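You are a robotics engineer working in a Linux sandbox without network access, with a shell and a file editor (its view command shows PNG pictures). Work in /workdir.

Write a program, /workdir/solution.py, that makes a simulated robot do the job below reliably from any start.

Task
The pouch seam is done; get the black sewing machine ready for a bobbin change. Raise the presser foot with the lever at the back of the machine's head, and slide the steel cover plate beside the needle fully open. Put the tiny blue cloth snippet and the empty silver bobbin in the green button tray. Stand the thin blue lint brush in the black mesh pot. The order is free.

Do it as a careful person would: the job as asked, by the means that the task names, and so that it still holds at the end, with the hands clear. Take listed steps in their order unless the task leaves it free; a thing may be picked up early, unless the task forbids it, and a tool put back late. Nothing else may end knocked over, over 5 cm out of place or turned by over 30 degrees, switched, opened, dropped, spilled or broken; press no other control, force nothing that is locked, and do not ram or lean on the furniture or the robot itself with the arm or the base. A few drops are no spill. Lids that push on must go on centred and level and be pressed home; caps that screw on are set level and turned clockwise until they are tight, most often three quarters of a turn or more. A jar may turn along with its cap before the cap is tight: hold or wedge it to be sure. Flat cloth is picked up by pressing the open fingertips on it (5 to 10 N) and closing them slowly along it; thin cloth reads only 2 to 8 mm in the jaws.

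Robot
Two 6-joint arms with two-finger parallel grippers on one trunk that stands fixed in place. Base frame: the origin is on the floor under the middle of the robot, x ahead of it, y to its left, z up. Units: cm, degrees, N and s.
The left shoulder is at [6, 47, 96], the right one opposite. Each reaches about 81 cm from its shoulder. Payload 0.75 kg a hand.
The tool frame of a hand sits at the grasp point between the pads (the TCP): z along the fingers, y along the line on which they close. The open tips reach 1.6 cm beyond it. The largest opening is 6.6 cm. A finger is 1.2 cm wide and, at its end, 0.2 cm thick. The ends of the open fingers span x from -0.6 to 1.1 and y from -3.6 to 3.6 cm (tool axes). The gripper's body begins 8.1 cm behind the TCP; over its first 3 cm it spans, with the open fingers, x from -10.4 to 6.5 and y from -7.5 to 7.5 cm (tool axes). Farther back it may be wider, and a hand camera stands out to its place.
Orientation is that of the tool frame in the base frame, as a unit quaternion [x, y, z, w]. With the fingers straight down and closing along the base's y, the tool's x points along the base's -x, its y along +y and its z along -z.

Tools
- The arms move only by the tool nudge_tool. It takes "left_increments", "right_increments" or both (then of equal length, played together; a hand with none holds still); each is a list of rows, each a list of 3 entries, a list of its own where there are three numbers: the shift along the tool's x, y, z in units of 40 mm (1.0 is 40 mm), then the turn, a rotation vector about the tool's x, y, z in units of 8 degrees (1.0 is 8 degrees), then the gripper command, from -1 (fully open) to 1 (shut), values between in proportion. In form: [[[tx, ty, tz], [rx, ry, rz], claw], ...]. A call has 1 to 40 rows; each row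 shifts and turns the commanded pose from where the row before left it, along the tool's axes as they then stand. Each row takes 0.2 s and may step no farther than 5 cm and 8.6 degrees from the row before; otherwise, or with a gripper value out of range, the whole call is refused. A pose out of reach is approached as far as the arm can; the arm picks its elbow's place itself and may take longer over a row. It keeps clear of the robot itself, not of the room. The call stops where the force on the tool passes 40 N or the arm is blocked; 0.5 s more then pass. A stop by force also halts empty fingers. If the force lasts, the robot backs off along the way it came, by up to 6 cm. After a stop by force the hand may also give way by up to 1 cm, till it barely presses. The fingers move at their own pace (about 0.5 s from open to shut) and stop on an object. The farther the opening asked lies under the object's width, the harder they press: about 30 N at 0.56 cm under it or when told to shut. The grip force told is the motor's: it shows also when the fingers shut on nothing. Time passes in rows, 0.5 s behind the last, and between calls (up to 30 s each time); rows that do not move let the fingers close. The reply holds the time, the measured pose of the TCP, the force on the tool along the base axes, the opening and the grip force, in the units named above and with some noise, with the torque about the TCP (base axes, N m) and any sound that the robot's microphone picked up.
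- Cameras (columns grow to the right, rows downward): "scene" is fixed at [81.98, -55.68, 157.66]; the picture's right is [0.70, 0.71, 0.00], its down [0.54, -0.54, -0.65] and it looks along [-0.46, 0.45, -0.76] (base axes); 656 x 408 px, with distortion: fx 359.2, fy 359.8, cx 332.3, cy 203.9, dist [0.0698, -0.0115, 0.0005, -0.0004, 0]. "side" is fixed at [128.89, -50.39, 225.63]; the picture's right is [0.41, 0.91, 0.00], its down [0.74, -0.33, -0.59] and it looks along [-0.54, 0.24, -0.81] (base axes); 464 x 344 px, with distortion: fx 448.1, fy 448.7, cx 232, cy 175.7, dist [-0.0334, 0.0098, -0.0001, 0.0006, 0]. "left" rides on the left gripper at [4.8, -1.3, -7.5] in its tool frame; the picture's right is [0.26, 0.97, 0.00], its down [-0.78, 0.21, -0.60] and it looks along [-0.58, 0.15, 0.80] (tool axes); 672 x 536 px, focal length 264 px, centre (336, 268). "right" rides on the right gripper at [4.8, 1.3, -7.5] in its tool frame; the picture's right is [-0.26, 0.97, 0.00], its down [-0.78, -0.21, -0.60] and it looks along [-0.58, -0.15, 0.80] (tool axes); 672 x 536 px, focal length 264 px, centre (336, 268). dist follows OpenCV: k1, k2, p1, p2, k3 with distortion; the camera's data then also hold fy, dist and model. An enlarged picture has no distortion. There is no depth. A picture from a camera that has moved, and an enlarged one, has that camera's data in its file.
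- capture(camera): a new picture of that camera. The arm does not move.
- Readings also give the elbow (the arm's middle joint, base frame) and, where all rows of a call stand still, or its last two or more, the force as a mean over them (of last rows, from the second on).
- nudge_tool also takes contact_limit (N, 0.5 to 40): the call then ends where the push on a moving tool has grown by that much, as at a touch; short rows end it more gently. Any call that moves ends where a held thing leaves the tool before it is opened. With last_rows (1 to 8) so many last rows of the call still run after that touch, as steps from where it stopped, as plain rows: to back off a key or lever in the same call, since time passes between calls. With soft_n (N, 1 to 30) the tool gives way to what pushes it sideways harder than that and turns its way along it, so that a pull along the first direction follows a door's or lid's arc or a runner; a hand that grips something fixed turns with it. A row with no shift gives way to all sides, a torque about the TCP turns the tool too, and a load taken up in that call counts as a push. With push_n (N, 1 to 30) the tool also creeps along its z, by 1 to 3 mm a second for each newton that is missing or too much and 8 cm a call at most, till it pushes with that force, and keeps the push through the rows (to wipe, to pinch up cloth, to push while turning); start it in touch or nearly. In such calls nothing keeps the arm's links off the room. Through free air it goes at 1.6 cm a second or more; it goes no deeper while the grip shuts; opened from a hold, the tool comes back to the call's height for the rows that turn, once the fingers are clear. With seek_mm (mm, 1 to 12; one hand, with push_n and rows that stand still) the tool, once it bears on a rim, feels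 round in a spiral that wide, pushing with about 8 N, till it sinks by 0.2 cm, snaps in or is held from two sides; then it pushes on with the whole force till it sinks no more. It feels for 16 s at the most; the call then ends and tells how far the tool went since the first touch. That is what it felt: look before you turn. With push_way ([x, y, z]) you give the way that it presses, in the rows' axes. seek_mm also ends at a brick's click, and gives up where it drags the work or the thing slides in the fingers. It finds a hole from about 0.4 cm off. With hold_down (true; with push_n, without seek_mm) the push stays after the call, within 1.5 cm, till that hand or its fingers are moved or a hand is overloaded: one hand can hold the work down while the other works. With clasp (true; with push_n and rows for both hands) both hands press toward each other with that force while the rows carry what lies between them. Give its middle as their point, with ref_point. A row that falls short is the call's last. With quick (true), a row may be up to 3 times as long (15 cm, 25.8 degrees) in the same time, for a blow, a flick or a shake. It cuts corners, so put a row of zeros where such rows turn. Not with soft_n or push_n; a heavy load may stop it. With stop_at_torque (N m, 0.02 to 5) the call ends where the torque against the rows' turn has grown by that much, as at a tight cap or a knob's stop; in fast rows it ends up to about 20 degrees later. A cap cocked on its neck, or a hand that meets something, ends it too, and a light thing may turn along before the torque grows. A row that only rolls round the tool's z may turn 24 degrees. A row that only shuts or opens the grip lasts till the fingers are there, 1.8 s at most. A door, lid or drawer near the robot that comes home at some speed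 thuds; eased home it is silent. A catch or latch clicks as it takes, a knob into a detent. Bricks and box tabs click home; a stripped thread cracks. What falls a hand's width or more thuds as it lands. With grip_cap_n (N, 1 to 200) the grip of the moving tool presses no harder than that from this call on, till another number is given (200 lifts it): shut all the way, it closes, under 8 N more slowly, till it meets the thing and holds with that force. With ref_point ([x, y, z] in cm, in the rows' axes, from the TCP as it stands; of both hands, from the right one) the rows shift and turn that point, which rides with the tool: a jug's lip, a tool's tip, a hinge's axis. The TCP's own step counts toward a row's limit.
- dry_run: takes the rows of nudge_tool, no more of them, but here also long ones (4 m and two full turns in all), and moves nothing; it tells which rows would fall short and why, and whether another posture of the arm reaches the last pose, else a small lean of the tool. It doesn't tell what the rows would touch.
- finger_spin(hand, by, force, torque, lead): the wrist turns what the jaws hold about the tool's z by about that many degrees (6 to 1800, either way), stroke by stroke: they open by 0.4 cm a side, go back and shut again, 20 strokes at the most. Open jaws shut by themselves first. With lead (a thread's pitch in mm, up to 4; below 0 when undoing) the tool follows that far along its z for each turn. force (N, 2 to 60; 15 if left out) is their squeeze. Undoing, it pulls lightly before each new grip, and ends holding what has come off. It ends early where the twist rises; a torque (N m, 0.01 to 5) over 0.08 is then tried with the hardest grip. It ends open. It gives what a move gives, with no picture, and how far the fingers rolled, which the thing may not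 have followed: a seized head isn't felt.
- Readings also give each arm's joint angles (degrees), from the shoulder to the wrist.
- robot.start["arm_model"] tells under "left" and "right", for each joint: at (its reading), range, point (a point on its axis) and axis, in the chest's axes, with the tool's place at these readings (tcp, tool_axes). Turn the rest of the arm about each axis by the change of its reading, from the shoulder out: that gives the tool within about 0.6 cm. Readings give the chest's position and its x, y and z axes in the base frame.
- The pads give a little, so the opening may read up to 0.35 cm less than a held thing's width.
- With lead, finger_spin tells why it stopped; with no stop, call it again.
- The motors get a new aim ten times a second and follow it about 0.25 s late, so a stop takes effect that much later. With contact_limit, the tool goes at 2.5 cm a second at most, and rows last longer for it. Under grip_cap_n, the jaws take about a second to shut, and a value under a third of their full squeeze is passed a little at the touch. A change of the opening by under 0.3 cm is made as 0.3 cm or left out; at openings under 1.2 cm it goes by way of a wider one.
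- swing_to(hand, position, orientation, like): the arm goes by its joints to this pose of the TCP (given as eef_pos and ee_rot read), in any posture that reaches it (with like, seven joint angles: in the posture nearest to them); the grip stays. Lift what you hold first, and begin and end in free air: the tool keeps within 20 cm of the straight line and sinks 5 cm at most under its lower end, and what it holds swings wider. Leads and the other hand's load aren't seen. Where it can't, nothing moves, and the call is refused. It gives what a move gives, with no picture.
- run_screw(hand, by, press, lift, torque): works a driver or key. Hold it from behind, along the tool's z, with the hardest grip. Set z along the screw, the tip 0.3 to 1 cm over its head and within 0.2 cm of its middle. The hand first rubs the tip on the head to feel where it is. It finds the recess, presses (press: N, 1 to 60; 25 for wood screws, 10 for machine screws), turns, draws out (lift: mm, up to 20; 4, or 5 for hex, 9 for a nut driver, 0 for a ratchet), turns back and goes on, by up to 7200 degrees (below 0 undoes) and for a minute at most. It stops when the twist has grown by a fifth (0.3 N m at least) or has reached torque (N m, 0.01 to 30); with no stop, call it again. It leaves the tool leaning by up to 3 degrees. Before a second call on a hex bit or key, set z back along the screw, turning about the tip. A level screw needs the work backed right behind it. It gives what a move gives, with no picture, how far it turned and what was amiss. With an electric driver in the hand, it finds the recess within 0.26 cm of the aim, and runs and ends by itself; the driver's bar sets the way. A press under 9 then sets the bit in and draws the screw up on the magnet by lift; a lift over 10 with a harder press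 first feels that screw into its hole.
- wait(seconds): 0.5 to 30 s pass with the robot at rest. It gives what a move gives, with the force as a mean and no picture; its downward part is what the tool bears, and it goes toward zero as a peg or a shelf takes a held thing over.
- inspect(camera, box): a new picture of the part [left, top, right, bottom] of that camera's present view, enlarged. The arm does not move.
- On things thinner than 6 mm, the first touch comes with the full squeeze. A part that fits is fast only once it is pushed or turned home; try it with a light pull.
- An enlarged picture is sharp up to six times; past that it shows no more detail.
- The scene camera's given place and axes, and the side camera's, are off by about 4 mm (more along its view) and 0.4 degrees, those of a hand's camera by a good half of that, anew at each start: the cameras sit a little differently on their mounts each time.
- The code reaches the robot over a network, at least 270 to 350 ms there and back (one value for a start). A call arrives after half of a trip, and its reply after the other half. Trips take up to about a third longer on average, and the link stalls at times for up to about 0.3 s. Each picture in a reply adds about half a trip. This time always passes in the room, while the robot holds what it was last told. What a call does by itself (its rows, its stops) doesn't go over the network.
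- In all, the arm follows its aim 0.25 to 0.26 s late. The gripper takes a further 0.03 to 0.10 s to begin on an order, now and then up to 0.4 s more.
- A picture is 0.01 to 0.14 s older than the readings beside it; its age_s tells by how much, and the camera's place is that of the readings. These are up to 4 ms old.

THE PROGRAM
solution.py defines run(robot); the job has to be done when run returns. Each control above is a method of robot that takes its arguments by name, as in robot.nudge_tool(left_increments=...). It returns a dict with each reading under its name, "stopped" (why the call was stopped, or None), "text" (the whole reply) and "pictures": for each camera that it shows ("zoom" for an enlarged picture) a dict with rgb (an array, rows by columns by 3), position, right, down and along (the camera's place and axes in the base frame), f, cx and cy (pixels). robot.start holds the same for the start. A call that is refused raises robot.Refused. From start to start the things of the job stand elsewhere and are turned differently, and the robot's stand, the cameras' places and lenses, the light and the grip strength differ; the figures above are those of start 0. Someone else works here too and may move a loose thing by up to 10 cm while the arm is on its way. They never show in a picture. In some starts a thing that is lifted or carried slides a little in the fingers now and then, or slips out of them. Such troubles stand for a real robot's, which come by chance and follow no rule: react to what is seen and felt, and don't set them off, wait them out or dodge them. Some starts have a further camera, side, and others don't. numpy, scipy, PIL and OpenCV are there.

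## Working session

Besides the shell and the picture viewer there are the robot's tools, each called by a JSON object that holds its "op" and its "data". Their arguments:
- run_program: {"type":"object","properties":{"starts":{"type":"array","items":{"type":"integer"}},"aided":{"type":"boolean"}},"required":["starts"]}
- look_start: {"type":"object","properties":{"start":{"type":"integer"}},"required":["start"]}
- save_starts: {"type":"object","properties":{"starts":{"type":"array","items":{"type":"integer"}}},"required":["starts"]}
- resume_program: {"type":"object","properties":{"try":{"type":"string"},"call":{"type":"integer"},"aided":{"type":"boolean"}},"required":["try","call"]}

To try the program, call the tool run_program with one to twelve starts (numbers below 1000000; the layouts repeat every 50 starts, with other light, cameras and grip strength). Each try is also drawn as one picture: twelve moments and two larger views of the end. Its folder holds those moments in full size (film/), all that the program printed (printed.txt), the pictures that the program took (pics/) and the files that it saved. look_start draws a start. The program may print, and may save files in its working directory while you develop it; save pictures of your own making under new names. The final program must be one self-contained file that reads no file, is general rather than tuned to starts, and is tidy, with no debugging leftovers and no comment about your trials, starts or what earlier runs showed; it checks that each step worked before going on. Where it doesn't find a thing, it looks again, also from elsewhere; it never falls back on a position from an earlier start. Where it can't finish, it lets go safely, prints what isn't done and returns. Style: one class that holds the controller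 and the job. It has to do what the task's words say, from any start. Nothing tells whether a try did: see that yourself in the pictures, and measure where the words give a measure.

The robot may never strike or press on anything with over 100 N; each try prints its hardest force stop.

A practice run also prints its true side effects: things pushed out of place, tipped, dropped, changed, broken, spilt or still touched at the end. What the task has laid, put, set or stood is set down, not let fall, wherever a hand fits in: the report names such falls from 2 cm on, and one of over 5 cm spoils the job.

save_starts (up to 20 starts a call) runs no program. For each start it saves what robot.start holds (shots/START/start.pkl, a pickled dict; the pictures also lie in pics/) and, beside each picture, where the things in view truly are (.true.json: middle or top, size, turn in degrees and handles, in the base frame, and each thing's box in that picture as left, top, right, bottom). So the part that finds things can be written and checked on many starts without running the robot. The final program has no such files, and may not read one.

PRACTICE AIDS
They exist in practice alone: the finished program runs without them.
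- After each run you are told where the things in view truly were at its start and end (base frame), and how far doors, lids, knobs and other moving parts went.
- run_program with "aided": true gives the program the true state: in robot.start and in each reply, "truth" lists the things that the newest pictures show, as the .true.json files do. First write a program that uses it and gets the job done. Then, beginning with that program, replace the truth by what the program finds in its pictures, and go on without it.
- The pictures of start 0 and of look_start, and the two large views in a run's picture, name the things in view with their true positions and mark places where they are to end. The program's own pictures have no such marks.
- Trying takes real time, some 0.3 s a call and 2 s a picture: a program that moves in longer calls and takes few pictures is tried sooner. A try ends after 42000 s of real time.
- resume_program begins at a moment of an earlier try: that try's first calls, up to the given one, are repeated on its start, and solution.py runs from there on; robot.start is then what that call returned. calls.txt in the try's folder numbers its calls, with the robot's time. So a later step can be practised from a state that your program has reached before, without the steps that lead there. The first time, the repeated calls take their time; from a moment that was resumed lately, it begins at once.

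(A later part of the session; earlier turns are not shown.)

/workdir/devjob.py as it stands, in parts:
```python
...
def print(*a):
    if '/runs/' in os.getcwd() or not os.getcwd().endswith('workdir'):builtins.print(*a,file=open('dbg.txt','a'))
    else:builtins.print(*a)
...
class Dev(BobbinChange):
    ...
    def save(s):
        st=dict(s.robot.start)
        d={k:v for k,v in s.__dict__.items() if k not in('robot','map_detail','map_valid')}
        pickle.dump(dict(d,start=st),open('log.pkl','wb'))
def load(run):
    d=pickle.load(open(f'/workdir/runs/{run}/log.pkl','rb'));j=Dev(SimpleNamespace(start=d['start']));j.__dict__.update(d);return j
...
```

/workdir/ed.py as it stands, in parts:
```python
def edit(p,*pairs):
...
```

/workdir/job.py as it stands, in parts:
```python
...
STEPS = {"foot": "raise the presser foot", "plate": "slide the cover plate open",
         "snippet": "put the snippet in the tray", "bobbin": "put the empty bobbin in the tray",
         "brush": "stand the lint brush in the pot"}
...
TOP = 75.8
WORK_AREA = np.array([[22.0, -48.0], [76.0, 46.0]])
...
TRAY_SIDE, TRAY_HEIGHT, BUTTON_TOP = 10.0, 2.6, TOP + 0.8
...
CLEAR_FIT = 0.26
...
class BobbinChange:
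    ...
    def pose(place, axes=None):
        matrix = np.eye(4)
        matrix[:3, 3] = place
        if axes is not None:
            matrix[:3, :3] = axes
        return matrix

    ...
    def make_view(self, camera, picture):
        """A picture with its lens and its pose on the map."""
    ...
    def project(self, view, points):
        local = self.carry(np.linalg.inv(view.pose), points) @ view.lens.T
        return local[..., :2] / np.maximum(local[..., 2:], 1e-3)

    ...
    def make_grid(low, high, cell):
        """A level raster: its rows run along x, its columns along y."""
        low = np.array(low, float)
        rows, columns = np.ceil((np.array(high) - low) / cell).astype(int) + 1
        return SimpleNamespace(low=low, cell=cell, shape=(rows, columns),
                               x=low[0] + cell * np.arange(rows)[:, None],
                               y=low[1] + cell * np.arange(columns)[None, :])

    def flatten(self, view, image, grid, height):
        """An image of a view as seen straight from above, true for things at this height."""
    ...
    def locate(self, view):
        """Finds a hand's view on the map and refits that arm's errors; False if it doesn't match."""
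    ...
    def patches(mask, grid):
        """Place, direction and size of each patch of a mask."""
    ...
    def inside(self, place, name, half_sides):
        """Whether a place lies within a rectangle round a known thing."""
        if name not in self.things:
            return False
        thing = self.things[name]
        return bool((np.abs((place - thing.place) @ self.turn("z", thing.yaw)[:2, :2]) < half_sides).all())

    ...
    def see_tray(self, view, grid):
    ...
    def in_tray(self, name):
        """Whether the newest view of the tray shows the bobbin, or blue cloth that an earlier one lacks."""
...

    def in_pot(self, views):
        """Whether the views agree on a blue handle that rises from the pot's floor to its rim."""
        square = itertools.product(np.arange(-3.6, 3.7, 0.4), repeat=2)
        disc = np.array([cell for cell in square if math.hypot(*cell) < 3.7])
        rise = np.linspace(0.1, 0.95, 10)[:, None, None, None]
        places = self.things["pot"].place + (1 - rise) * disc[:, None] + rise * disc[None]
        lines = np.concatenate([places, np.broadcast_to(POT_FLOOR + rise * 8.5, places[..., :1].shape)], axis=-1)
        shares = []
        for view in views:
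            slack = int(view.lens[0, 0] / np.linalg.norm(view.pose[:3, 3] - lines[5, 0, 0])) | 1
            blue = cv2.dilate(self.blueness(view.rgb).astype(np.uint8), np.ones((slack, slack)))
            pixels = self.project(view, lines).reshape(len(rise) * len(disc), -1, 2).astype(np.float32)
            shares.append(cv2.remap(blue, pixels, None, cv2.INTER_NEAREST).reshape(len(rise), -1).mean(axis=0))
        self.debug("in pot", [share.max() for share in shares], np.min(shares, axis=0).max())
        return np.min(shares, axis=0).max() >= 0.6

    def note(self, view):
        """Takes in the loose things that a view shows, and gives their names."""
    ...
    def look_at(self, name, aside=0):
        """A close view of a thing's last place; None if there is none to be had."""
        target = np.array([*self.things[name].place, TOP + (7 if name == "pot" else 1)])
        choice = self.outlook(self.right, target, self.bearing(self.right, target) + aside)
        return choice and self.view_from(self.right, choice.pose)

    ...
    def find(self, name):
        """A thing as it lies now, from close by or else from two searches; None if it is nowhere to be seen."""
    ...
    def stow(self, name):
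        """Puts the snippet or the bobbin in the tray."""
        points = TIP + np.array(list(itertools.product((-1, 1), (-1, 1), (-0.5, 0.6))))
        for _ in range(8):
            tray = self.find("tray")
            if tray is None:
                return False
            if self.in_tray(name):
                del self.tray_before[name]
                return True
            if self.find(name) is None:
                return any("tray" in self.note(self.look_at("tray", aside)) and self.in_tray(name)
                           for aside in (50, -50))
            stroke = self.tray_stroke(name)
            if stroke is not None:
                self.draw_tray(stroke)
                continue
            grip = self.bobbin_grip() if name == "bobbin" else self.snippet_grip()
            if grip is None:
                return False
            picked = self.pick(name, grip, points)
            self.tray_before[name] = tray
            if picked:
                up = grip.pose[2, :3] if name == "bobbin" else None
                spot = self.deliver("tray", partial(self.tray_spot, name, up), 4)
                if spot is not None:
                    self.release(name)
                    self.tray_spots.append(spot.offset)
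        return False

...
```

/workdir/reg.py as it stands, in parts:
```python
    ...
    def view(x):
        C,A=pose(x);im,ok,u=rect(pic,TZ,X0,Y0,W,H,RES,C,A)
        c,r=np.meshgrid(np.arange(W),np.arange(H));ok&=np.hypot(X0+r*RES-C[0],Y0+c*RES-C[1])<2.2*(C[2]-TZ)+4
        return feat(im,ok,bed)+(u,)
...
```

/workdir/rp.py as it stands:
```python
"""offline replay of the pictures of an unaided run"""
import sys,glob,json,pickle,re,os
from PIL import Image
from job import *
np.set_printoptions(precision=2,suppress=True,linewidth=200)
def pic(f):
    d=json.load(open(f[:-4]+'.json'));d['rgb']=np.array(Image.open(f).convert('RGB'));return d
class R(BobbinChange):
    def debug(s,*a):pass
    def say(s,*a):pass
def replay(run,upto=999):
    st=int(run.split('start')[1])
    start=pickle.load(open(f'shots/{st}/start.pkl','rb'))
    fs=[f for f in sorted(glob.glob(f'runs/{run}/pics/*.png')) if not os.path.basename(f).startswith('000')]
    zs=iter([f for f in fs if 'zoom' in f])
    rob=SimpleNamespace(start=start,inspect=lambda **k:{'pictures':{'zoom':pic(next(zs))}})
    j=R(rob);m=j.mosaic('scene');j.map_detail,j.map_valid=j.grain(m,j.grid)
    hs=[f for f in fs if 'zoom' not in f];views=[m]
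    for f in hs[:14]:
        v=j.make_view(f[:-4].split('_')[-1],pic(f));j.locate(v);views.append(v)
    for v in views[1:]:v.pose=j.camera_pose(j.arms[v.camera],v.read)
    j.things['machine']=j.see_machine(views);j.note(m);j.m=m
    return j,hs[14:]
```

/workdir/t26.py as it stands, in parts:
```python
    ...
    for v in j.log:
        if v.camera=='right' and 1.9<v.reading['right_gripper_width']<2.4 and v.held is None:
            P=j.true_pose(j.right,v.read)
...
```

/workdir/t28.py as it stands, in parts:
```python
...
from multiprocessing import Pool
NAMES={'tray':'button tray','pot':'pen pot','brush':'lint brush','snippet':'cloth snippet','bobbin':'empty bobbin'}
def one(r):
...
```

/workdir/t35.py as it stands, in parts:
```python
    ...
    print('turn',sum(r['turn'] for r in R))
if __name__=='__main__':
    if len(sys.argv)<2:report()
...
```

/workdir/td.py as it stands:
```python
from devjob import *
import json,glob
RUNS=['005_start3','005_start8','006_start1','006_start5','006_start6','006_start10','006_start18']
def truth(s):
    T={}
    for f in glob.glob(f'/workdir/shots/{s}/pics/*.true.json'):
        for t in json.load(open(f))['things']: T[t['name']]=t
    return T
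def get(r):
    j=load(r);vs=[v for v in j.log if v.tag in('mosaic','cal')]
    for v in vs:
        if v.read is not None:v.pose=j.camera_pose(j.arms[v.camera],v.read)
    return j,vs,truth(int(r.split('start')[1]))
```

```bash
cd /workdir && cat > t40.py <<'E'
from td import *
import glob,os,sys
from PIL import Image
def change(j,tray,before):
    new, old = (cv2.GaussianBlur(np.log(j.flatten(seen.view, seen.view.rgb, j.make_grid(seen.place - 7, seen.place + 7, 0.1), BUTTON_TOP)[:140,:140] + np.float32(10)), (0,0), 1) for seen in (tray, before))
    new -= np.median(new - old, axis=(0,1))
    k=np.ones((5,5))
    d=np.maximum(new-cv2.dilate(old,k),cv2.erode(old,k)-new).max(axis=2)
    g=j.make_grid(tray.place-7,tray.place+7,0.1);j.things['tray']=tray
    return [round(max([p.area for p in j.patches(d>t,g) if j.inside(p.place,'tray',4.6)],default=0),2) for t in (.15,.25,.35)],np.hstack([np.exp(old),np.exp(new),np.dstack([d*400]*3)]).clip(0,255).astype(np.uint8)
if __name__=='__main__':
  runs=sorted(os.path.basename(os.path.dirname(f)) for f in glob.glob('runs/*/log.pkl'))[-26:]
  for r in runs:
    j=load(r)
    if 'machine' not in j.things:continue
    g=j.make_grid(WORK_AREA[0],[WORK_AREA[1,0],j.things['machine'].place[1]+9],0.1);last=None;out=[]
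    for i,v in enumerate(j.log[15:],15):
        if v.camera!='right' or v.held or v.reading['right_gripper_width']<6:continue
        T={t['name']:np.array(t['centre']) for t in v.truth or []}
        if 'button tray' not in T:continue
        ax=v.pose[:3,3]
        if np.linalg.norm(ax[:2]-T['button tray'][:2])>12:continue
        t=j.see_tray(v,g)
        if t is None or t.score<CLEAR_FIT:continue
        t.view=v;t.inn=[n in T and np.linalg.norm(T[n][:2]-T['button tray'][:2])<4.8 for n in('cloth snippet','empty bobbin')]
        if last is not None:
            out.append((''.join('sb'[k] if t.inn[k] and not last.inn[k] else '-' for k in(0,1)),round(float(np.linalg.norm(v.pose[:3,3]-last.view.pose[:3,3])),1),[float(x) for x in change(j,t,last)[0]]))
        last=t
    print(r,out)
E
python t40.py 2>&1 | cut -c1-260
```

```text
031_start115 []
031_start116 []
031_start203 []
031_start206 []
031_start208 []
031_start218 []
031_start219 []
031_start261 []
031_start266 []
031_start268 []
031_start56 []
032_start103 []
032_start114 []
032_start203 []
032_start218 []
032_start53 []
032_start64 []
035_start23 [('--', 0.3, [0.01, 0.0, 0.0]), ('--', 0.4, [0.02, 0.0, 0.0]), ('--', 0.3, [0.01, 0.0, 0.0]), ('s-', 1.6, [1.91, 1.54, 1.25]), ('--', 0.4, [0.03, 0.01, 0.0]), ('-b', 0.3, [7.55, 4.71, 4.49])]
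035_start73 [('--', 0.5, [0.05, 0.01, 0.0]), ('--', 0.4, [0.02, 0.0, 0.0]), ('--', 0.4, [0.0, 0.0, 0.0]), ('--', 0.4, [0.0, 0.0, 0.0]), ('--', 0.8, [0.04, 0.0, 0.0]), ('--', 0.3, [0.03, 0.0, 0.0]), ('s-', 0.9, [3.1, 2.63, 2.02]), ('-b', 0.3, [7.63, 4.98, 4.62]
036_start123 [('s-', 6.9, [2.65, 2.12, 1.74]), ('--', 0.3, [0.01, 0.0, 0.0]), ('--', 0.2, [0.01, 0.0, 0.0]), ('-b', 0.3, [12.66, 6.08, 3.2])]
036_start153 []
036_start164 []
036_start21 []
036_start73 [('--', 0.4, [1.43, 0.45, 0.04]), ('--', 1.6, [0.04, 0.0, 0.0]), ('s-', 0.8, [3.23, 2.12, 1.64]), ('--', 0.3, [0.0, 0.0, 0.0]), ('-b', 0.1, [7.8, 5.77, 2.81])]
039_start32 []
039_start35 []
```

{"op": "save_starts", "data": {"starts": [32]}}

```text
shots/32: start.pkl, pics/000_scene.true.json, pics/000_right.true.json, pics/000_left.true.json, pics/000_side.true.json
```

```bash
cd /workdir && python - <<'E'
s=open('t40.py').read()
s=s.replace("""        if 'button tray' not in T:continue
        ax=v.pose[:3,3]
        if np.linalg.norm(ax[:2]-T['button tray'][:2])>12:continue
        t=j.see_tray(v,g)
        if t is None or t.score<CLEAR_FIT:continue
""","""        t=j.see_tray(v,g)
        if t is None or t.score<CLEAR_FIT:continue
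        u=j.project(v,np.array([*t.place,TOP+1]))
        if np.linalg.norm(u-[336,135])>45:continue
        T['button tray']=t.place
""")
open('t40.py','w').write(s)
E
python t40.py 2>&1 | cut -c1-330
cat > t41.py <<'E'
import rp,t40,numpy as np
from job import *
from PIL import Image
j,rest=rp.replay('038_start32')
g=j.make_grid(WORK_AREA[0],[WORK_AREA[1,0],j.things['machine'].place[1]+9],0.1);T={}
for f in rest:
    n=f.split('/')[-1][:3]
    if n in('190','216','244','321','368'):
        v=j.make_view('right',rp.pic(f));j.locate(v);t=j.see_tray(v,g);t.view=v;T[n]=t
ims=[]
for a,b in(('216','190'),('244','216'),('321','216'),('368','216')):
    c,im=t40.change(j,T[a],T[b]);print(a,b,c);ims.append(im)
Image.fromarray(np.vstack(ims)).resize((840,1120)).save('v/a.png')
E
python t41.py
```

```text
031_start115 [('s-', 0.2, [2.98, 2.34, 1.94]), ('--', 0.3, [0.0, 0.0, 0.0]), ('-b', 0.2, [5.35, 4.86, 4.45])]
031_start116 [('s-', 0.5, [2.75, 2.18, 1.84]), ('--', 0.4, [0.05, 0.0, 0.0]), ('-b', 0.2, [7.62, 7.07, 6.63])]
031_start203 [('--', 0.3, [0.03, 0.0, 0.0]), ('--', 0.6, [0.33, 0.06, 0.0]), ('--', 0.5, [0.01, 0.0, 0.0]), ('s-', 1.5, [1.88, 1.57, 1.35]), ('--', 0.5, [0.01, 0.0, 0.0]), ('-b', 0.1, [5.24, 4.66, 4.21])]
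031_start206 [('s-', 0.2, [3.16, 2.74, 2.35]), ('--', 0.5, [0.02, 0.01, 0.0]), ('-b', 0.5, [6.32, 2.86, 2.7])]
031_start208 [('s-', 0.0, [4.26, 3.72, 3.21]), ('--', 0.3, [0.01, 0.0, 0.0]), ('--', 0.4, [0.02, 0.0, 0.0]), ('-b', 0.7, [9.22, 6.28, 5.6])]
031_start218 [('s-', 0.5, [3.94, 2.96, 2.29]), ('--', 0.4, [0.05, 0.02, 0.01]), ('--', 0.4, [0.09, 0.04, 0.0]), ('--', 0.4, [0.05, 0.0, 0.0]), ('--', 0.4, [0.01, 0.0, 0.0]), ('--', 0.3, [0.03, 0.01, 0.0]), ('-b', 0.2, [5.33, 5.05, 4.55])]
031_start219 [('s-', 0.2, [1.96, 1.82, 1.68]), ('--', 0.5, [0.29, 0.0, 0.0]), ('-b', 0.6, [9.52, 6.43, 5.15])]
031_start261 [('s-', 3.6, [5.8, 3.4, 2.57]), ('--', 3.6, [4.64, 1.89, 1.59]), ('-b', 0.1, [2.28, 1.84, 1.5])]
031_start266 [('s-', 0.2, [2.03, 0.95, 0.71]), ('--', 0.2, [0.07, 0.06, 0.01]), ('-b', 0.5, [6.37, 5.91, 5.3])]
031_start268 [('s-', 0.5, [2.93, 2.25, 1.56]), ('--', 0.4, [0.16, 0.08, 0.01]), ('--', 0.3, [0.01, 0.0, 0.0]), ('-b', 0.1, [5.01, 4.43, 3.93])]
031_start56 [('s-', 8.1, [8.57, 3.78, 2.54]), ('--', 0.4, [0.01, 0.0, 0.0]), ('--', 0.1, [0.02, 0.01, 0.0]), ('-b', 0.4, [8.61, 6.15, 4.92])]
032_start103 [('s-', 0.4, [3.73, 2.94, 2.47]), ('--', 0.2, [0.02, 0.0, 0.0]), ('-b', 0.2, [3.79, 1.85, 1.55])]
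032_start114 [('s-', 0.5, [1.45, 1.19, 0.82]), ('--', 0.3, [0.07, 0.02, 0.01]), ('-b', 0.3, [5.12, 2.54, 2.24])]
032_start203 [('s-', 0.7, [1.65, 1.28, 1.02]), ('--', 0.6, [0.07, 0.0, 0.0]), ('-b', 0.2, [5.58, 5.2, 4.8])]
032_start218 [('s-', 0.3, [1.36, 1.08, 0.85]), ('--', 0.2, [0.02, 0.0, 0.0]), ('-b', 0.2, [6.61, 5.1, 4.77])]
032_start53 [('--', 0.7, [0.0, 0.0, 0.0]), ('s-', 0.5, [2.18, 1.88, 1.66]), ('--', 0.5, [0.1, 0.0, 0.0]), ('-b', 0.7, [6.01, 4.06, 1.94])]
032_start64 [('--', 0.3, [0.01, 0.0, 0.0]), ('s-', 0.8, [3.84, 3.03, 2.46]), ('--', 0.5, [0.01, 0.0, 0.0]), ('--', 0.2, [0.0, 0.0, 0.0]), ('-b', 0.3, [7.93, 5.74, 4.95])]
035_start23 [('--', 0.3, [0.01, 0.0, 0.0]), ('--', 0.4, [0.02, 0.0, 0.0]), ('--', 0.3, [0.01, 0.0, 0.0]), ('s-', 1.6, [1.91, 1.54, 1.25]), ('--', 0.4, [0.03, 0.01, 0.0]), ('-b', 0.3, [7.55, 4.71, 4.49])]
035_start73 [('--', 0.5, [0.05, 0.01, 0.0]), ('--', 0.4, [0.02, 0.0, 0.0]), ('--', 0.4, [0.0, 0.0, 0.0]), ('--', 0.4, [0.0, 0.0, 0.0]), ('--', 0.8, [0.04, 0.0, 0.0]), ('--', 0.3, [0.03, 0.0, 0.0]), ('s-', 0.9, [3.1, 2.63, 2.02]), ('-b', 0.3, [7.63, 4.98, 4.62]), ('--', 0.2, [0.01, 0.0, 0.0])]
036_start123 [('--', 8.3, [4.28, 2.95, 2.67]), ('s-', 1.6, [1.95, 1.66, 1.47]), ('--', 0.3, [0.01, 0.0, 0.0]), ('--', 0.2, [0.01, 0.0, 0.0]), ('-b', 0.3, [12.66, 6.08, 3.2])]
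036_start153 [('--', 0.6, [2.45, 2.22, 1.92]), ('s-', 1.7, [1.84, 1.47, 1.2]), ('--', 0.2, [0.07, 0.01, 0.0]), ('--', 0.3, [0.0, 0.0, 0.0]), ('-b', 0.3, [5.0, 4.64, 4.31])]
036_start164 [('--', 0.3, [1.08, 0.34, 0.21]), ('s-', 1.3, [10.61, 3.41, 2.99]), ('--', 0.1, [0.03, 0.0, 0.0]), ('-b', 0.4, [8.76, 5.59, 5.14])]
036_start21 [('s-', 0.4, [2.22, 1.88, 1.61]), ('--', 0.4, [0.06, 0.0, 0.0]), ('-b', 0.3, [11.12, 9.02, 4.48])]
036_start73 [('--', 0.4, [1.43, 0.45, 0.04]), ('--', 1.6, [0.04, 0.0, 0.0]), ('s-', 0.8, [3.23, 2.12, 1.64]), ('--', 0.3, [0.0, 0.0, 0.0]), ('-b', 0.1, [7.8, 5.77, 2.81])]
039_start32 [('--', 0.5, [0.62, 0.44, 0.35]), ('s-', 1.1, [1.92, 1.66, 1.44]), ('--', 0.1, [0.01, 0.0, 0.0]), ('-b', 0.3, [9.79, 5.09, 4.59])]
039_start35 [('s-', 0.4, [3.21, 2.91, 2.64]), ('--', 0.2, [0.06, 0.0, 0.0]), ('-b', 0.6, [9.13, 6.4, 5.5])]
216 190 [0, 0, 0]
244 216 [3.06, 2.35, 1.23]
321 216 [3.64, 3.03, 1.87]
368 216 [3.02, 2.39, 0.69]
```

```bash
cd /workdir && grep -c has_gained src/*.py; python - <<'E'
from ed import edit
if 'has_gained' not in open('src/c_find.py').read():
    edit('c_find.py',('''    def in_pot(self, views):
''','''    def has_gained(self, tray, before):
        """Whether a view of the tray shows a thing of the bobbin's size, however it lies, that an earlier one lacks."""
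        grids = [self.make_grid(seen.place - 7, seen.place + 7, 0.1) for seen in (tray, before)]
        flats = (self.flatten(seen.view, seen.view.rgb, grid, BUTTON_TOP) for seen, grid in zip((tray, before), grids))
        new, old = (cv2.GaussianBlur(np.log(flat[:140, :140] + np.float32(10)), (0, 0), 1) for flat in flats)
        new -= np.median(new - old, axis=(0, 1))
        slack = np.ones((5, 5))
        changed = np.maximum(new - cv2.dilate(old, slack), cv2.erode(old, slack) - new).max(axis=2) > 0.25
        return any(patch.area > 1 and self.inside(patch.place, "tray", TRAY_SIDE / 2 - 0.4)
                   for patch in self.patches(changed, grids[0]))

    def in_pot(self, views):
'''))
    edit('f_job.py',('''            if self.find(name) is None:
                return any("tray" in self.note(self.look_at("tray", aside)) and self.in_tray(name)
                           for aside in (50, -50))
''','''            if self.find(name) is None:
                if name == "bobbin" and name in self.tray_before and self.has_gained(tray, self.tray_before[name]):
                    return True
                return any("tray" in self.note(self.look_at("tray", aside)) and self.in_tray(name)
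                           for aside in (50, -50))
'''))
E
sh final.sh; diff final.py final_v2.py
cat > t41.py <<'E'
import rp,numpy as np
from job import *
j,rest=rp.replay('038_start32')
g=j.make_grid(WORK_AREA[0],[WORK_AREA[1,0],j.things['machine'].place[1]+9],0.1);T={}
for f in rest:
    n=f.split('/')[-1][:3]
    if n in('190','216','244','321','368'):
        v=j.make_view('right',rp.pic(f));j.locate(v);t=j.see_tray(v,g);t.view=v;T[n]=t
for a,b in(('216','190'),('244','216'),('321','216'),('368','216'),('368','321')):
    j.things['tray']=T[a];print(a,b,j.has_gained(T[a],T[b]))
E
python t41.py; cp final.py solution.py; cp final.py final_v3.py
```

```text
src/0_head.py:0
src/a_core.py:0
src/b_view.py:0
src/c_find.py:0
src/d_plan.py:0
src/e_look.py:0
src/f_job.py:0
unused ['CHAIN_APPROX_NONE', 'INTER_NEAREST', 'MORPH_CLOSE', 'MORPH_ELLIPSE', 'MORPH_OPEN', 'RETR_EXTERNAL', 'TM_CCORR_NORMED', 'WARP_INVERSE_MAP']
long [] 1631
799,809d798
<     def has_gained(self, tray, before):
<         """Whether a view of the tray shows a thing of the bobbin's size, however it lies, that an earlier one lacks."""
<         grids = [self.make_grid(seen.place - 7, seen.place + 7, 0.1) for seen in (tray, before)]
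<         flats = (self.flatten(seen.view, seen.view.rgb, grid, BUTTON_TOP) for seen, grid in zip((tray, before), grids))
<         new, old = (cv2.GaussianBlur(np.log(flat[:140, :140] + np.float32(10)), (0, 0), 1) for flat in flats)
<         new -= np.median(new - old, axis=(0, 1))
<         slack = np.ones((5, 5))
<         changed = np.maximum(new - cv2.dilate(old, slack), cv2.erode(old, slack) - new).max(axis=2) > 0.25
<         return any(patch.area > 1 and self.inside(patch.place, "tray", TRAY_SIDE / 2 - 0.4)
<                    for patch in self.patches(changed, grids[0]))
< 
1459,1460d1447
<                 if name == "bobbin" and name in self.tray_before and self.has_gained(tray, self.tray_before[name]):
<                     return True
216 190 False
244 216 True
321 216 True
368 216 True
368 321 False
```

{"op": "run_program", "data": {"starts": [38,39,40,41,42,43]}}

```text
start 38: the program ran to its end; ended at 503 s after 264 calls; force stops 0; side effects: none; picture: runs/042_start38/film.png
truly, at the start (base frame, cm): presser foot lever middle [39.9, 15.3, 83.9], turned to -0.0 degrees (shut 0.0, open 80.0); slide plate middle [45.0, 10.6, 75.9], slid to 0.0 (shut 0.0, open 5.2); cloth snippet middle [42.2, -7.9, 76.0], its own corners [[42.8, -8.7, 75.8], [42.5, -6.6, 75.8], [41.7, -6.5, 76.0], [41.8, -9.0, 76.2]], 100% lying open; button tray middle [51.5, -2.3, 77.1], turned -178.0 degrees; empty bobbin middle [65.0, -13.0, 76.4], turned -7.0 degrees; lint brush middle [45.0, -19.9, 76.2], turned 32.0 degrees; pen pot middle [58.3, -30.8, 80.7], turned 100.0 degrees; foot pressure screw middle [43.2, 15.4, 95.6], turned to 0.0 degrees (shut -180.0, open 180.0); thread take-up lever middle [45.0, 13.7, 92.0], slid to -0.0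 (shut -3.5, open 1.2); thread tension dial middle [43.1, 12.8, 86.1], turned to 0.0 degrees (shut -120.0, open 120.0); needle bar middle [44.6, 15.1, 86.5], slid to 0.77 (shut -0.3, open 2.9); presser foot middle [43.4, 15.0, 81.6], slid to -0.0 (shut 0.0, open 1.0); navy thread spool middle [45.0, 36.8, 96.8], turned 90.0 degrees; pink bobbin middle [39.0, -32.8, 76.4], turned 90.0 degrees; bobbin winder lever middle [41.9, 41.2, 95.4], turned to 0.0 degrees (shut 0.0, open 50.0); table leaf middle [47.9, -20.1, 74.9], turned to -0.0 degrees (shut 0.0, open 119.0)
truly, at the end (base frame, cm): presser foot lever middle [38.0, 15.3, 88.2], turned to 80.0 degrees (shut 0.0, open 80.0); slide plate middle [45.0, 5.5, 75.9], slid to 5.14 (shut 0.0, open 5.2); cloth snippet middle [51.8, -2.7, 77.1], its own corners [[52.2, -2.3, 76.7], [51.1, -2.4, 76.9], [50.5, -2.7, 77.5], [52.5, -3.3, 76.6]], 86% lying open; button tray middle [51.6, -2.6, 77.1], turned -177.0 degrees; empty bobbin middle [53.9, -3.3, 77.1], turned -13.0 degrees; lint brush middle [59.0, -31.6, 82.6], turned -35.0 degrees; pen pot middle [58.3, -30.8, 80.7], turned 100.0 degrees; pink bobbin middle [39.0, -32.8, 76.4], turned 90.0 degrees; hand crank middle [45.0, 54.8, 95.6], turned to -0.0 degrees (shut 0.0, open 360.0); pink thread spool middle [34.5, 78.0, 77.9], turned 90.0 degrees; black thread spool middle [32.9, 87.4, 77.9], turned 90.0 degrees; white thread spool middle [37.2, 84.4, 77.9], turned 90.0 degrees
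truly, parts that move: presser foot lever turns from 0 (shut) to 80 (open) degrees: -0 at the start, -0 to 80 on the way, 80 at the end; slide plate slides from 0 (shut) to 52 (open) mm: 0 at the start, 0 to 52 on the way, 51.4 at the end; foot pressure screw turns from -180 (shut) to 180 (open) degrees: 0 at the start, 0 to 0 on the way, 0 at the end; thread take-up lever slides from -35 (shut) to 12 (open) mm: -0 at the start, -0 to -0 on the way, -0 at the end; thread tension dial turns from -120 (shut) to 120 (open) degrees: 0 at the start, 0 to 0 on the way, 0 at the end; needle bar slides from -3 (shut) to 29 (open) mm: 7.7 at the start, 7.7 to 7.7 on the way, 7.7 at the end; presser foot slides from 0 (shut) to 10 (open) mm: -0 at the start, -0 to 8.3 on the way, 8.3 at the end; bobbin winder lever turns from 0 (shut) to 50 (open) degrees: 0 at the start, 0 to 0 on the way, 0 at the end
All done.

start 39: the program ran to its end; ended at 441 s after 211 calls; force stops 0; side effects: none; picture: runs/042_start39/film.png
truly, at the start (base frame, cm): presser foot lever middle [34.9, 20.3, 83.9], turned to -0.0 degrees (shut 0.0, open 80.0); slide plate middle [40.0, 15.6, 75.9], slid to 0.0 (shut 0.0, open 5.2); cloth snippet middle [37.2, -2.8, 76.0], its own corners [[37.8, -3.7, 75.8], [37.5, -1.6, 75.8], [36.7, -1.5, 76.0], [36.8, -4.0, 76.2]], 100% lying open; button tray middle [52.5, -0.5, 77.2], turned 124.0 degrees; empty bobbin middle [53.6, -18.5, 76.4], turned -79.0 degrees; lint brush middle [34.0, -10.1, 76.2], turned -158.0 degrees; pen pot middle [51.2, -29.4, 80.7], turned 55.0 degrees; foot pressure screw middle [38.2, 20.4, 95.6], turned to 0.0 degrees (shut -180.0, open 180.0); thread take-up lever middle [40.0, 18.7, 92.0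], slid to -0.0 (shut -3.5, open 1.2); needle bar middle [39.6, 20.1, 86.5], slid to 0.77 (shut -0.3, open 2.9); thread tension dial middle [38.1, 17.8, 86.1], turned to 0.0 degrees (shut -120.0, open 120.0); presser foot middle [38.4, 20.0, 81.6], slid to -0.0 (shut 0.0, open 1.0); navy thread spool middle [40.0, 41.8, 96.8], turned 90.0 degrees; bobbin winder lever middle [36.8, 46.2, 95.4], turned to 0.0 degrees (shut 0.0, open 50.0); winder spindle middle [41.2, 45.8, 95.0], turned to 0.0 degrees (shut 0.0, open 360.0); table leaf middle [42.9, -15.1, 74.9], turned to -0.0 degrees (shut 0.0, open 119.0)
truly, at the end (base frame, cm): presser foot lever middle [33.0, 20.3, 88.2], turned to 80.0 degrees (shut 0.0, open 80.0); slide plate middle [40.0, 10.5, 75.9], slid to 5.15 (shut 0.0, open 5.2); cloth snippet middle [52.3, -0.8, 76.8], its own corners [[52.7, -0.5, 76.7], [52.1, -0.3, 76.4], [51.4, -0.8, 76.3], [52.9, -1.6, 76.7]], 79% lying open; button tray middle [52.5, -0.5, 77.2], turned 124.0 degrees; empty bobbin middle [55.1, -0.2, 77.2], turned -25.0 degrees; lint brush middle [51.2, -28.3, 82.6], turned 104.0 degrees; pen pot middle [51.2, -29.4, 80.7], turned 55.0 degrees; hand crank middle [40.0, 59.8, 95.6], turned to -0.0 degrees (shut 0.0, open 360.0); pink bobbin middle [34.0, -34.3, 76.4], turned 90.0 degrees; bobbin winder lever middle [36.8, 46.2, 95.4], turned to 0.0 degrees (shut 0.0, open 50.0); pink thread spool middle [29.5, 83.0, 77.9], turned 90.0 degrees; hand wheel middle [40.0, 51.9, 90.3], turned to -0.0 degrees (shut 0.0, open 360.0); winder spindle middle [41.2, 45.8, 95.0], turned to 0.0 degrees (shut 0.0, open 360.0); black thread spool middle [27.9, 92.4, 77.9], turned 90.0 degrees; white thread spool middle [32.2, 89.4, 77.9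], turned 90.0 degrees; navy thread spool middle [40.0, 41.8, 96.8], turned 90.0 degrees
truly, parts that move: presser foot lever turns from 0 (shut) to 80 (open) degrees: -0 at the start, -0 to 80 on the way, 80 at the end; slide plate slides from 0 (shut) to 52 (open) mm: 0 at the start, 0 to 52 on the way, 51.5 at the end; foot pressure screw turns from -180 (shut) to 180 (open) degrees: 0 at the start, 0 to 0 on the way, 0 at the end; thread take-up lever slides from -35 (shut) to 12 (open) mm: -0 at the start, -0 to -0 on the way, -0 at the end; needle bar slides from -3 (shut) to 29 (open) mm: 7.7 at the start, 7.7 to 7.7 on the way, 7.7 at the end; thread tension dial turns from -120 (shut) to 120 (open) degrees: 0 at the start, 0 to 0 on the way, 0 at the end; presser foot slides from 0 (shut) to 10 (open) mm: -0 at the start, -0 to 8.3 on the way, 8.3 at the end; bobbin winder lever turns from 0 (shut) to 50 (open) degrees: 0 at the start, 0 to 0 on the way, 0 at the end
All done.

start 40: the program ran to its end; ended at 438 s after 214 calls; force stops 0; side effects: none; picture: runs/042_start40/film.png
truly, at the start (base frame, cm): presser foot lever middle [34.9, 20.3, 83.9], turned to -0.0 degrees (shut 0.0, open 80.0); slide plate middle [40.0, 15.6, 75.9], slid to 0.0 (shut 0.0, open 5.2); cloth snippet middle [37.2, -2.9, 76.0], its own corners [[37.8, -3.7, 75.8], [37.5, -1.6, 75.8], [36.7, -1.5, 76.0], [36.8, -4.0, 76.2]], 100% lying open; button tray middle [52.0, -1.4, 77.1], turned -84.0 degrees; empty bobbin middle [50.7, -22.5, 76.4], turned 133.0 degrees; lint brush middle [41.0, -21.3, 76.2], turned 149.0 degrees; pen pot middle [40.8, -34.2, 80.7], turned 1.0 degrees; foot pressure screw middle [38.2, 20.4, 95.6], turned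 to 0.0 degrees (shut -180.0, open 180.0); thread take-up lever middle [40.0, 18.7, 92.0], slid to -0.0 (shut -3.5, open 1.2); thread tension dial middle [38.1, 17.8, 86.1], turned to 0.0 degrees (shut -120.0, open 120.0); needle bar middle [39.6, 20.1, 86.5], slid to 0.77 (shut -0.3, open 2.9); presser foot middle [38.4, 20.0, 81.6], slid to -0.0 (shut 0.0, open 1.0); navy thread spool middle [40.0, 41.8, 96.8], turned 90.0 degrees; bobbin winder lever middle [36.9, 46.2, 95.4], turned to 0.0 degrees (shut 0.0, open 50.0); winder spindle middle [41.2, 45.8, 95.0], turned to 0.0 degrees (shut 0.0, open 360.0); button middle [48.8, 1.4, 76.5], turned -89.0 degrees
truly, at the end (base frame, cm): presser foot lever middle [33.0, 20.3, 88.2], turned to 80.0 degrees (shut 0.0, open 80.0); slide plate middle [40.0, 10.4, 75.9], slid to 5.2 (shut 0.0, open 5.2); cloth snippet middle [52.8, -1.2, 76.9], its own corners [[52.6, -1.0, 76.5], [52.2, -1.1, 76.9], [52.3, -1.7, 77.5], [53.0, -2.0, 77.0]], 63% lying open; button tray middle [52.0, -1.4, 77.1], turned -84.0 degrees; empty bobbin middle [54.1, 0.0, 77.2], turned -142.0 degrees; lint brush middle [40.7, -34.5, 83.7], turned -108.0 degrees; pen pot middle [40.8, -34.2, 80.7], turned 1.0 degrees; hand crank middle [40.0, 59.8, 95.6], turned to -0.0 degrees (shut 0.0, open 360.0); pink thread spool middle [29.5, 83.0, 77.9], turned 90.0 degrees; bobbin winder lever middle [36.9, 46.2, 95.4], turned to 0.0 degrees (shut 0.0, open 50.0); hand wheel middle [40.0, 51.9, 90.3], turned to -0.0 degrees (shut 0.0, open 360.0); black thread spool middle [27.9, 92.4, 77.9], turned 90.0 degrees; pink bobbin middle [30.2, -25.0, 76.4], turned 90.0 degrees; white thread spool middle [32.2, 89.4, 77.9], turned 90.0 degrees; winder spindle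 middle [41.2, 45.8, 95.0], turned to 0.0 degrees (shut 0.0, open 360.0); navy thread spool middle [40.0, 41.8, 96.8], turned 90.0 degrees
truly, parts that move: presser foot lever turns from 0 (shut) to 80 (open) degrees: -0 at the start, -0 to 80 on the way, 80 at the end; slide plate slides from 0 (shut) to 52 (open) mm: 0 at the start, 0 to 52 on the way, 52 at the end; foot pressure screw turns from -180 (shut) to 180 (open) degrees: 0 at the start, 0 to 0 on the way, 0 at the end; thread take-up lever slides from -35 (shut) to 12 (open) mm: -0 at the start, -0 to -0 on the way, -0 at the end; thread tension dial turns from -120 (shut) to 120 (open) degrees: 0 at the start, 0 to 0 on the way, 0 at the end; needle bar slides from -3 (shut) to 29 (open) mm: 7.7 at the start, 7.7 to 7.7 on the way, 7.7 at the end; presser foot slides from 0 (shut) to 10 (open) mm: -0 at the start, -0 to 8.3 on the way, 8.3 at the end; bobbin winder lever turns from 0 (shut) to 50 (open) degrees: 0 at the start, 0 to 0 on the way, 0 at the end
All done.

start 41: the program ran to its end; ended at 448 s after 212 calls; force stops 0; side effects: none; picture: runs/042_start41/film.png
truly, at the start (base frame, cm): presser foot lever middle [39.9, 15.3, 83.9], turned to -0.0 degrees (shut 0.0, open 80.0); slide plate middle [45.0, 10.6, 75.9], slid to 0.0 (shut 0.0, open 5.2); cloth snippet middle [42.2, -7.9, 76.0], its own corners [[42.8, -8.7, 75.8], [42.5, -6.6, 75.8], [41.7, -6.5, 76.0], [41.8, -9.0, 76.2]], 100% lying open; button tray middle [56.8, -4.1, 77.2], turned -170.0 degrees; empty bobbin middle [47.4, -20.6, 76.4], turned -10.0 degrees; lint brush middle [36.2, -15.4, 76.2], turned -53.0 degrees; pen pot middle [42.7, -36.8, 80.7], turned -172.0 degrees; foot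 pressure screw middle [43.2, 15.4, 95.6], turned to 0.0 degrees (shut -180.0, open 180.0); thread take-up lever middle [45.0, 13.7, 92.0], slid to -0.0 (shut -3.5, open 1.2); thread tension dial middle [43.1, 12.8, 86.1], turned to 0.0 degrees (shut -120.0, open 120.0); needle bar middle [44.6, 15.1, 86.5], slid to 0.77 (shut -0.3, open 2.9); presser foot middle [43.4, 15.0, 81.6], slid to -0.0 (shut 0.0, open 1.0); navy thread spool middle [45.0, 36.8, 96.8], turned 90.0 degrees; pink bobbin middle [31.1, -30.0, 76.4], turned 90.0 degrees; bobbin winder lever middle [41.9, 41.2, 95.4], turned to 0.0 degrees (shut 0.0, open 50.0); table leaf middle [47.9, -20.1, 74.9], turned to -0.0 degrees (shut 0.0, open 119.0)
truly, at the end (base frame, cm): presser foot lever middle [38.0, 15.3, 88.2], turned to 80.0 degrees (shut 0.0, open 80.0); slide plate middle [45.0, 5.4, 75.9], slid to 5.18 (shut 0.0, open 5.2); cloth snippet middle [57.7, -2.5, 76.8], its own corners [[58.4, -2.3, 77.2], [57.4, -1.9, 76.4], [56.6, -2.2, 76.3], [58.3, -3.0, 76.3]], 81% lying open; button tray middle [56.8, -4.1, 77.2], turned -170.0 degrees; empty bobbin middle [55.4, -4.1, 77.2], turned -62.0 degrees; lint brush middle [43.1, -37.0, 83.7], turned -57.0 degrees; pen pot middle [42.7, -36.8, 80.7], turned -172.0 degrees; pink bobbin middle [31.1, -30.0, 76.4], turned 90.0 degrees; hand crank middle [45.0, 54.8, 95.6], turned to -0.0 degrees (shut 0.0, open 360.0); pink thread spool middle [34.5, 78.0, 77.9], turned 90.0 degrees; black thread spool middle [32.9, 87.4, 77.9], turned 90.0 degrees; white thread spool middle [37.2, 84.4, 77.9], turned 90.0 degrees; bobbin winder lever middle [41.9, 41.2, 95.4], turned to 0.0 degrees (shut 0.0, open 50.0)
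truly, parts that move: presser foot lever turns from 0 (shut) to 80 (open) degrees: -0 at the start, -0 to 80 on the way, 80 at the end; slide plate slides from 0 (shut) to 52 (open) mm: 0 at the start, 0 to 52 on the way, 51.8 at the end; foot pressure screw turns from -180 (shut) to 180 (open) degrees: 0 at the start, 0 to 0 on the way, 0 at the end; thread take-up lever slides from -35 (shut) to 12 (open) mm: -0 at the start, -0 to -0 on the way, -0 at the end; thread tension dial turns from -120 (shut) to 120 (open) degrees: 0 at the start, 0 to 0 on the way, 0 at the end; needle bar slides from -3 (shut) to 29 (open) mm: 7.7 at the start, 7.7 to 7.7 on the way, 7.7 at the end; presser foot slides from 0 (shut) to 10 (open) mm: -0 at the start, -0 to 8.3 on the way, 8.3 at the end; bobbin winder lever turns from 0 (shut) to 50 (open) degrees: 0 at the start, 0 to 0 on the way, 0 at the end
All done.

start 42: the program ran to its end; ended at 709 s after 344 calls; force stops 0; side effects: none; picture: runs/042_start42/film.png
truly, at the start (base frame, cm): presser foot lever middle [39.9, 25.3, 83.9], turned to -0.0 degrees (shut 0.0, open 80.0); slide plate middle [45.0, 20.6, 75.9], slid to 0.0 (shut 0.0, open 5.2); cloth snippet middle [42.2, 2.1, 76.0], its own corners [[42.8, 1.3, 75.8], [42.5, 3.4, 75.8], [41.7, 3.5, 76.0], [41.8, 1.0, 76.2]], 100% lying open; button tray middle [54.9, -4.8, 77.1], turned 33.0 degrees; empty bobbin middle [61.3, -17.1, 76.4], turned -166.0 degrees; lint brush middle [39.7, -8.4, 76.2], turned 112.0 degrees; pen pot middle [46.9, -25.6, 80.7], turned 59.0 degrees; foot pressure screw middle [43.2, 25.4, 95.6], turned to 0.0 degrees (shut -180.0, open 180.0); thread take-up lever middle [45.0, 23.7, 92.0], slid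 to -0.0 (shut -3.5, open 1.2); thread tension dial middle [43.1, 22.8, 86.1], turned to 0.0 degrees (shut -120.0, open 120.0); needle bar middle [44.6, 25.1, 86.5], slid to 0.77 (shut -0.3, open 2.9); presser foot middle [43.4, 25.0, 81.6], slid to -0.0 (shut 0.0, open 1.0); navy thread spool middle [45.0, 46.8, 96.8], turned 90.0 degrees; bobbin winder lever middle [41.9, 51.2, 95.4], turned to 0.0 degrees (shut 0.0, open 50.0); pink bobbin middle [39.0, -28.5, 76.4], turned 90.0 degrees; table leaf middle [47.9, -10.1, 74.9], turned to -0.0 degrees (shut 0.0, open 119.0)
truly, at the end (base frame, cm): presser foot lever middle [38.0, 25.3, 88.2], turned to 80.0 degrees (shut 0.0, open 80.0); slide plate middle [45.0, 15.4, 75.9], slid to 5.2 (shut 0.0, open 5.2); cloth snippet middle [55.2, -2.9, 76.7], its own corners [[55.6, -2.4, 76.8], [55.6, -3.0, 77.0], [54.8, -3.3, 77.3], [54.6, -2.3, 76.3]], 70% lying open; button tray middle [54.9, -4.8, 77.1], turned 33.0 degrees; empty bobbin middle [57.5, -4.8, 77.1], turned 179.0 degrees; lint brush middle [47.1, -26.6, 82.6], turned -76.0 degrees; pen pot middle [46.9, -25.6, 80.7], turned 59.0 degrees; hand crank middle [45.0, 64.8, 95.6], turned to -0.0 degrees (shut 0.0, open 360.0); bobbin winder lever middle [41.9, 51.2, 95.4], turned to 0.0 degrees (shut 0.0, open 50.0); hand wheel middle [45.0, 56.9, 90.3], turned to -0.0 degrees (shut 0.0, open 360.0); pink bobbin middle [39.0, -28.5, 76.4], turned 90.0 degrees; pink thread spool middle [34.5, 88.0, 77.9], turned 90.0 degrees; winder spindle middle [46.2, 50.8, 95.0], turned to 0.0 degrees (shut 0.0, open 360.0); navy thread spool middle [45.0, 46.8, 96.8], turned 90.0 degrees
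truly, parts that move: presser foot lever turns from 0 (shut) to 80 (open) degrees: -0 at the start, -0 to 80 on the way, 80 at the end; slide plate slides from 0 (shut) to 52 (open) mm: 0 at the start, 0 to 52 on the way, 52 at the end; foot pressure screw turns from -180 (shut) to 180 (open) degrees: 0 at the start, 0 to 0 on the way, 0 at the end; thread take-up lever slides from -35 (shut) to 12 (open) mm: -0 at the start, -0 to -0 on the way, -0 at the end; thread tension dial turns from -120 (shut) to 120 (open) degrees: 0 at the start, 0 to 0 on the way, 0 at the end; needle bar slides from -3 (shut) to 29 (open) mm: 7.7 at the start, 7.7 to 7.7 on the way, 7.7 at the end; presser foot slides from 0 (shut) to 10 (open) mm: -0 at the start, -0 to 8.3 on the way, 8.3 at the end; bobbin winder lever turns from 0 (shut) to 50 (open) degrees: 0 at the start, 0 to 0 on the way, 0 at the end
All done.

start 43: the program ran to its end; ended at 444 s after 201 calls; force stops 0; side effects: none; picture: runs/042_start43/film.png
truly, at the start (base frame, cm): presser foot lever middle [39.9, 15.3, 83.9], turned to -0.0 degrees (shut 0.0, open 80.0); slide plate middle [45.0, 10.6, 75.9], slid to 0.0 (shut 0.0, open 5.2); cloth snippet middle [42.2, -7.9, 76.0], its own corners [[42.8, -8.7, 75.8], [42.5, -6.6, 75.8], [41.7, -6.5, 76.0], [41.8, -9.0, 76.2]], 100% lying open; button tray middle [58.3, -2.6, 77.2], turned -147.0 degrees; empty bobbin middle [49.4, -18.6, 76.4], turned -113.0 degrees; lint brush middle [31.0, -11.6, 76.2], turned -94.0 degrees; pen pot middle [45.7, -28.4, 80.7], turned -55.0 degrees; foot pressure screw middle [43.2, 15.4, 95.6], turned to 0.0 degrees (shut -180.0, open 180.0); thread take-up lever middle [45.0, 13.7, 92.0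], slid to -0.0 (shut -3.5, open 1.2); thread tension dial middle [43.1, 12.8, 86.1], turned to 0.0 degrees (shut -120.0, open 120.0); needle bar middle [44.6, 15.1, 86.5], slid to 0.77 (shut -0.3, open 2.9); presser foot middle [43.4, 15.0, 81.6], slid to -0.0 (shut 0.0, open 1.0); navy thread spool middle [45.0, 36.8, 96.8], turned 90.0 degrees; bobbin winder lever middle [41.9, 41.2, 95.4], turned to 0.0 degrees (shut 0.0, open 50.0); winder spindle middle [46.2, 40.8, 95.0], turned to 0.0 degrees (shut 0.0, open 360.0); button middle [54.9, -1.3, 76.5], turned -78.0 degrees
truly, at the end (base frame, cm): presser foot lever middle [38.0, 15.3, 88.2], turned to 80.0 degrees (shut 0.0, open 80.0); slide plate middle [45.0, 5.4, 75.9], slid to 5.19 (shut 0.0, open 5.2); cloth snippet middle [60.5, -1.4, 76.9], its own corners [[60.9, -1.7, 77.0], [60.7, -0.5, 76.9], [59.9, -0.4, 77.0], [60.2, -2.1, 76.5]], 70% lying open; button tray middle [58.3, -2.6, 77.2], turned -147.0 degrees; empty bobbin middle [57.1, -3.4, 77.2], turned -28.0 degrees; lint brush middle [45.4, -28.4, 83.7], turned -171.0 degrees; pen pot middle [45.7, -28.4, 80.7], turned -55.0 degrees; hand crank middle [45.0, 54.8, 95.6], turned to -0.0 degrees (shut 0.0, open 360.0); pink bobbin middle [33.2, -30.0, 76.4], turned 90.0 degrees; black thread spool middle [32.9, 87.4, 77.9], turned 90.0 degrees; white thread spool middle [37.2, 84.4, 77.9], turned 90.0 degrees
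truly, parts that move: presser foot lever turns from 0 (shut) to 80 (open) degrees: -0 at the start, -0 to 80 on the way, 80 at the end; slide plate slides from 0 (shut) to 52 (open) mm: 0 at the start, 0 to 52 on the way, 51.9 at the end; foot pressure screw turns from -180 (shut) to 180 (open) degrees: 0 at the start, 0 to 0 on the way, 0 at the end; thread take-up lever slides from -35 (shut) to 12 (open) mm: -0 at the start, -0 to -0 on the way, -0 at the end; thread tension dial turns from -120 (shut) to 120 (open) degrees: 0 at the start, 0 to 0 on the way, 0 at the end; needle bar slides from -3 (shut) to 29 (open) mm: 7.7 at the start, 7.7 to 7.7 on the way, 7.7 at the end; presser foot slides from 0 (shut) to 10 (open) mm: -0 at the start, -0 to 8.3 on the way, 8.3 at the end; bobbin winder lever turns from 0 (shut) to 50 (open) degrees: 0 at the start, 0 to 0 on the way, 0 at the end
All done.
```

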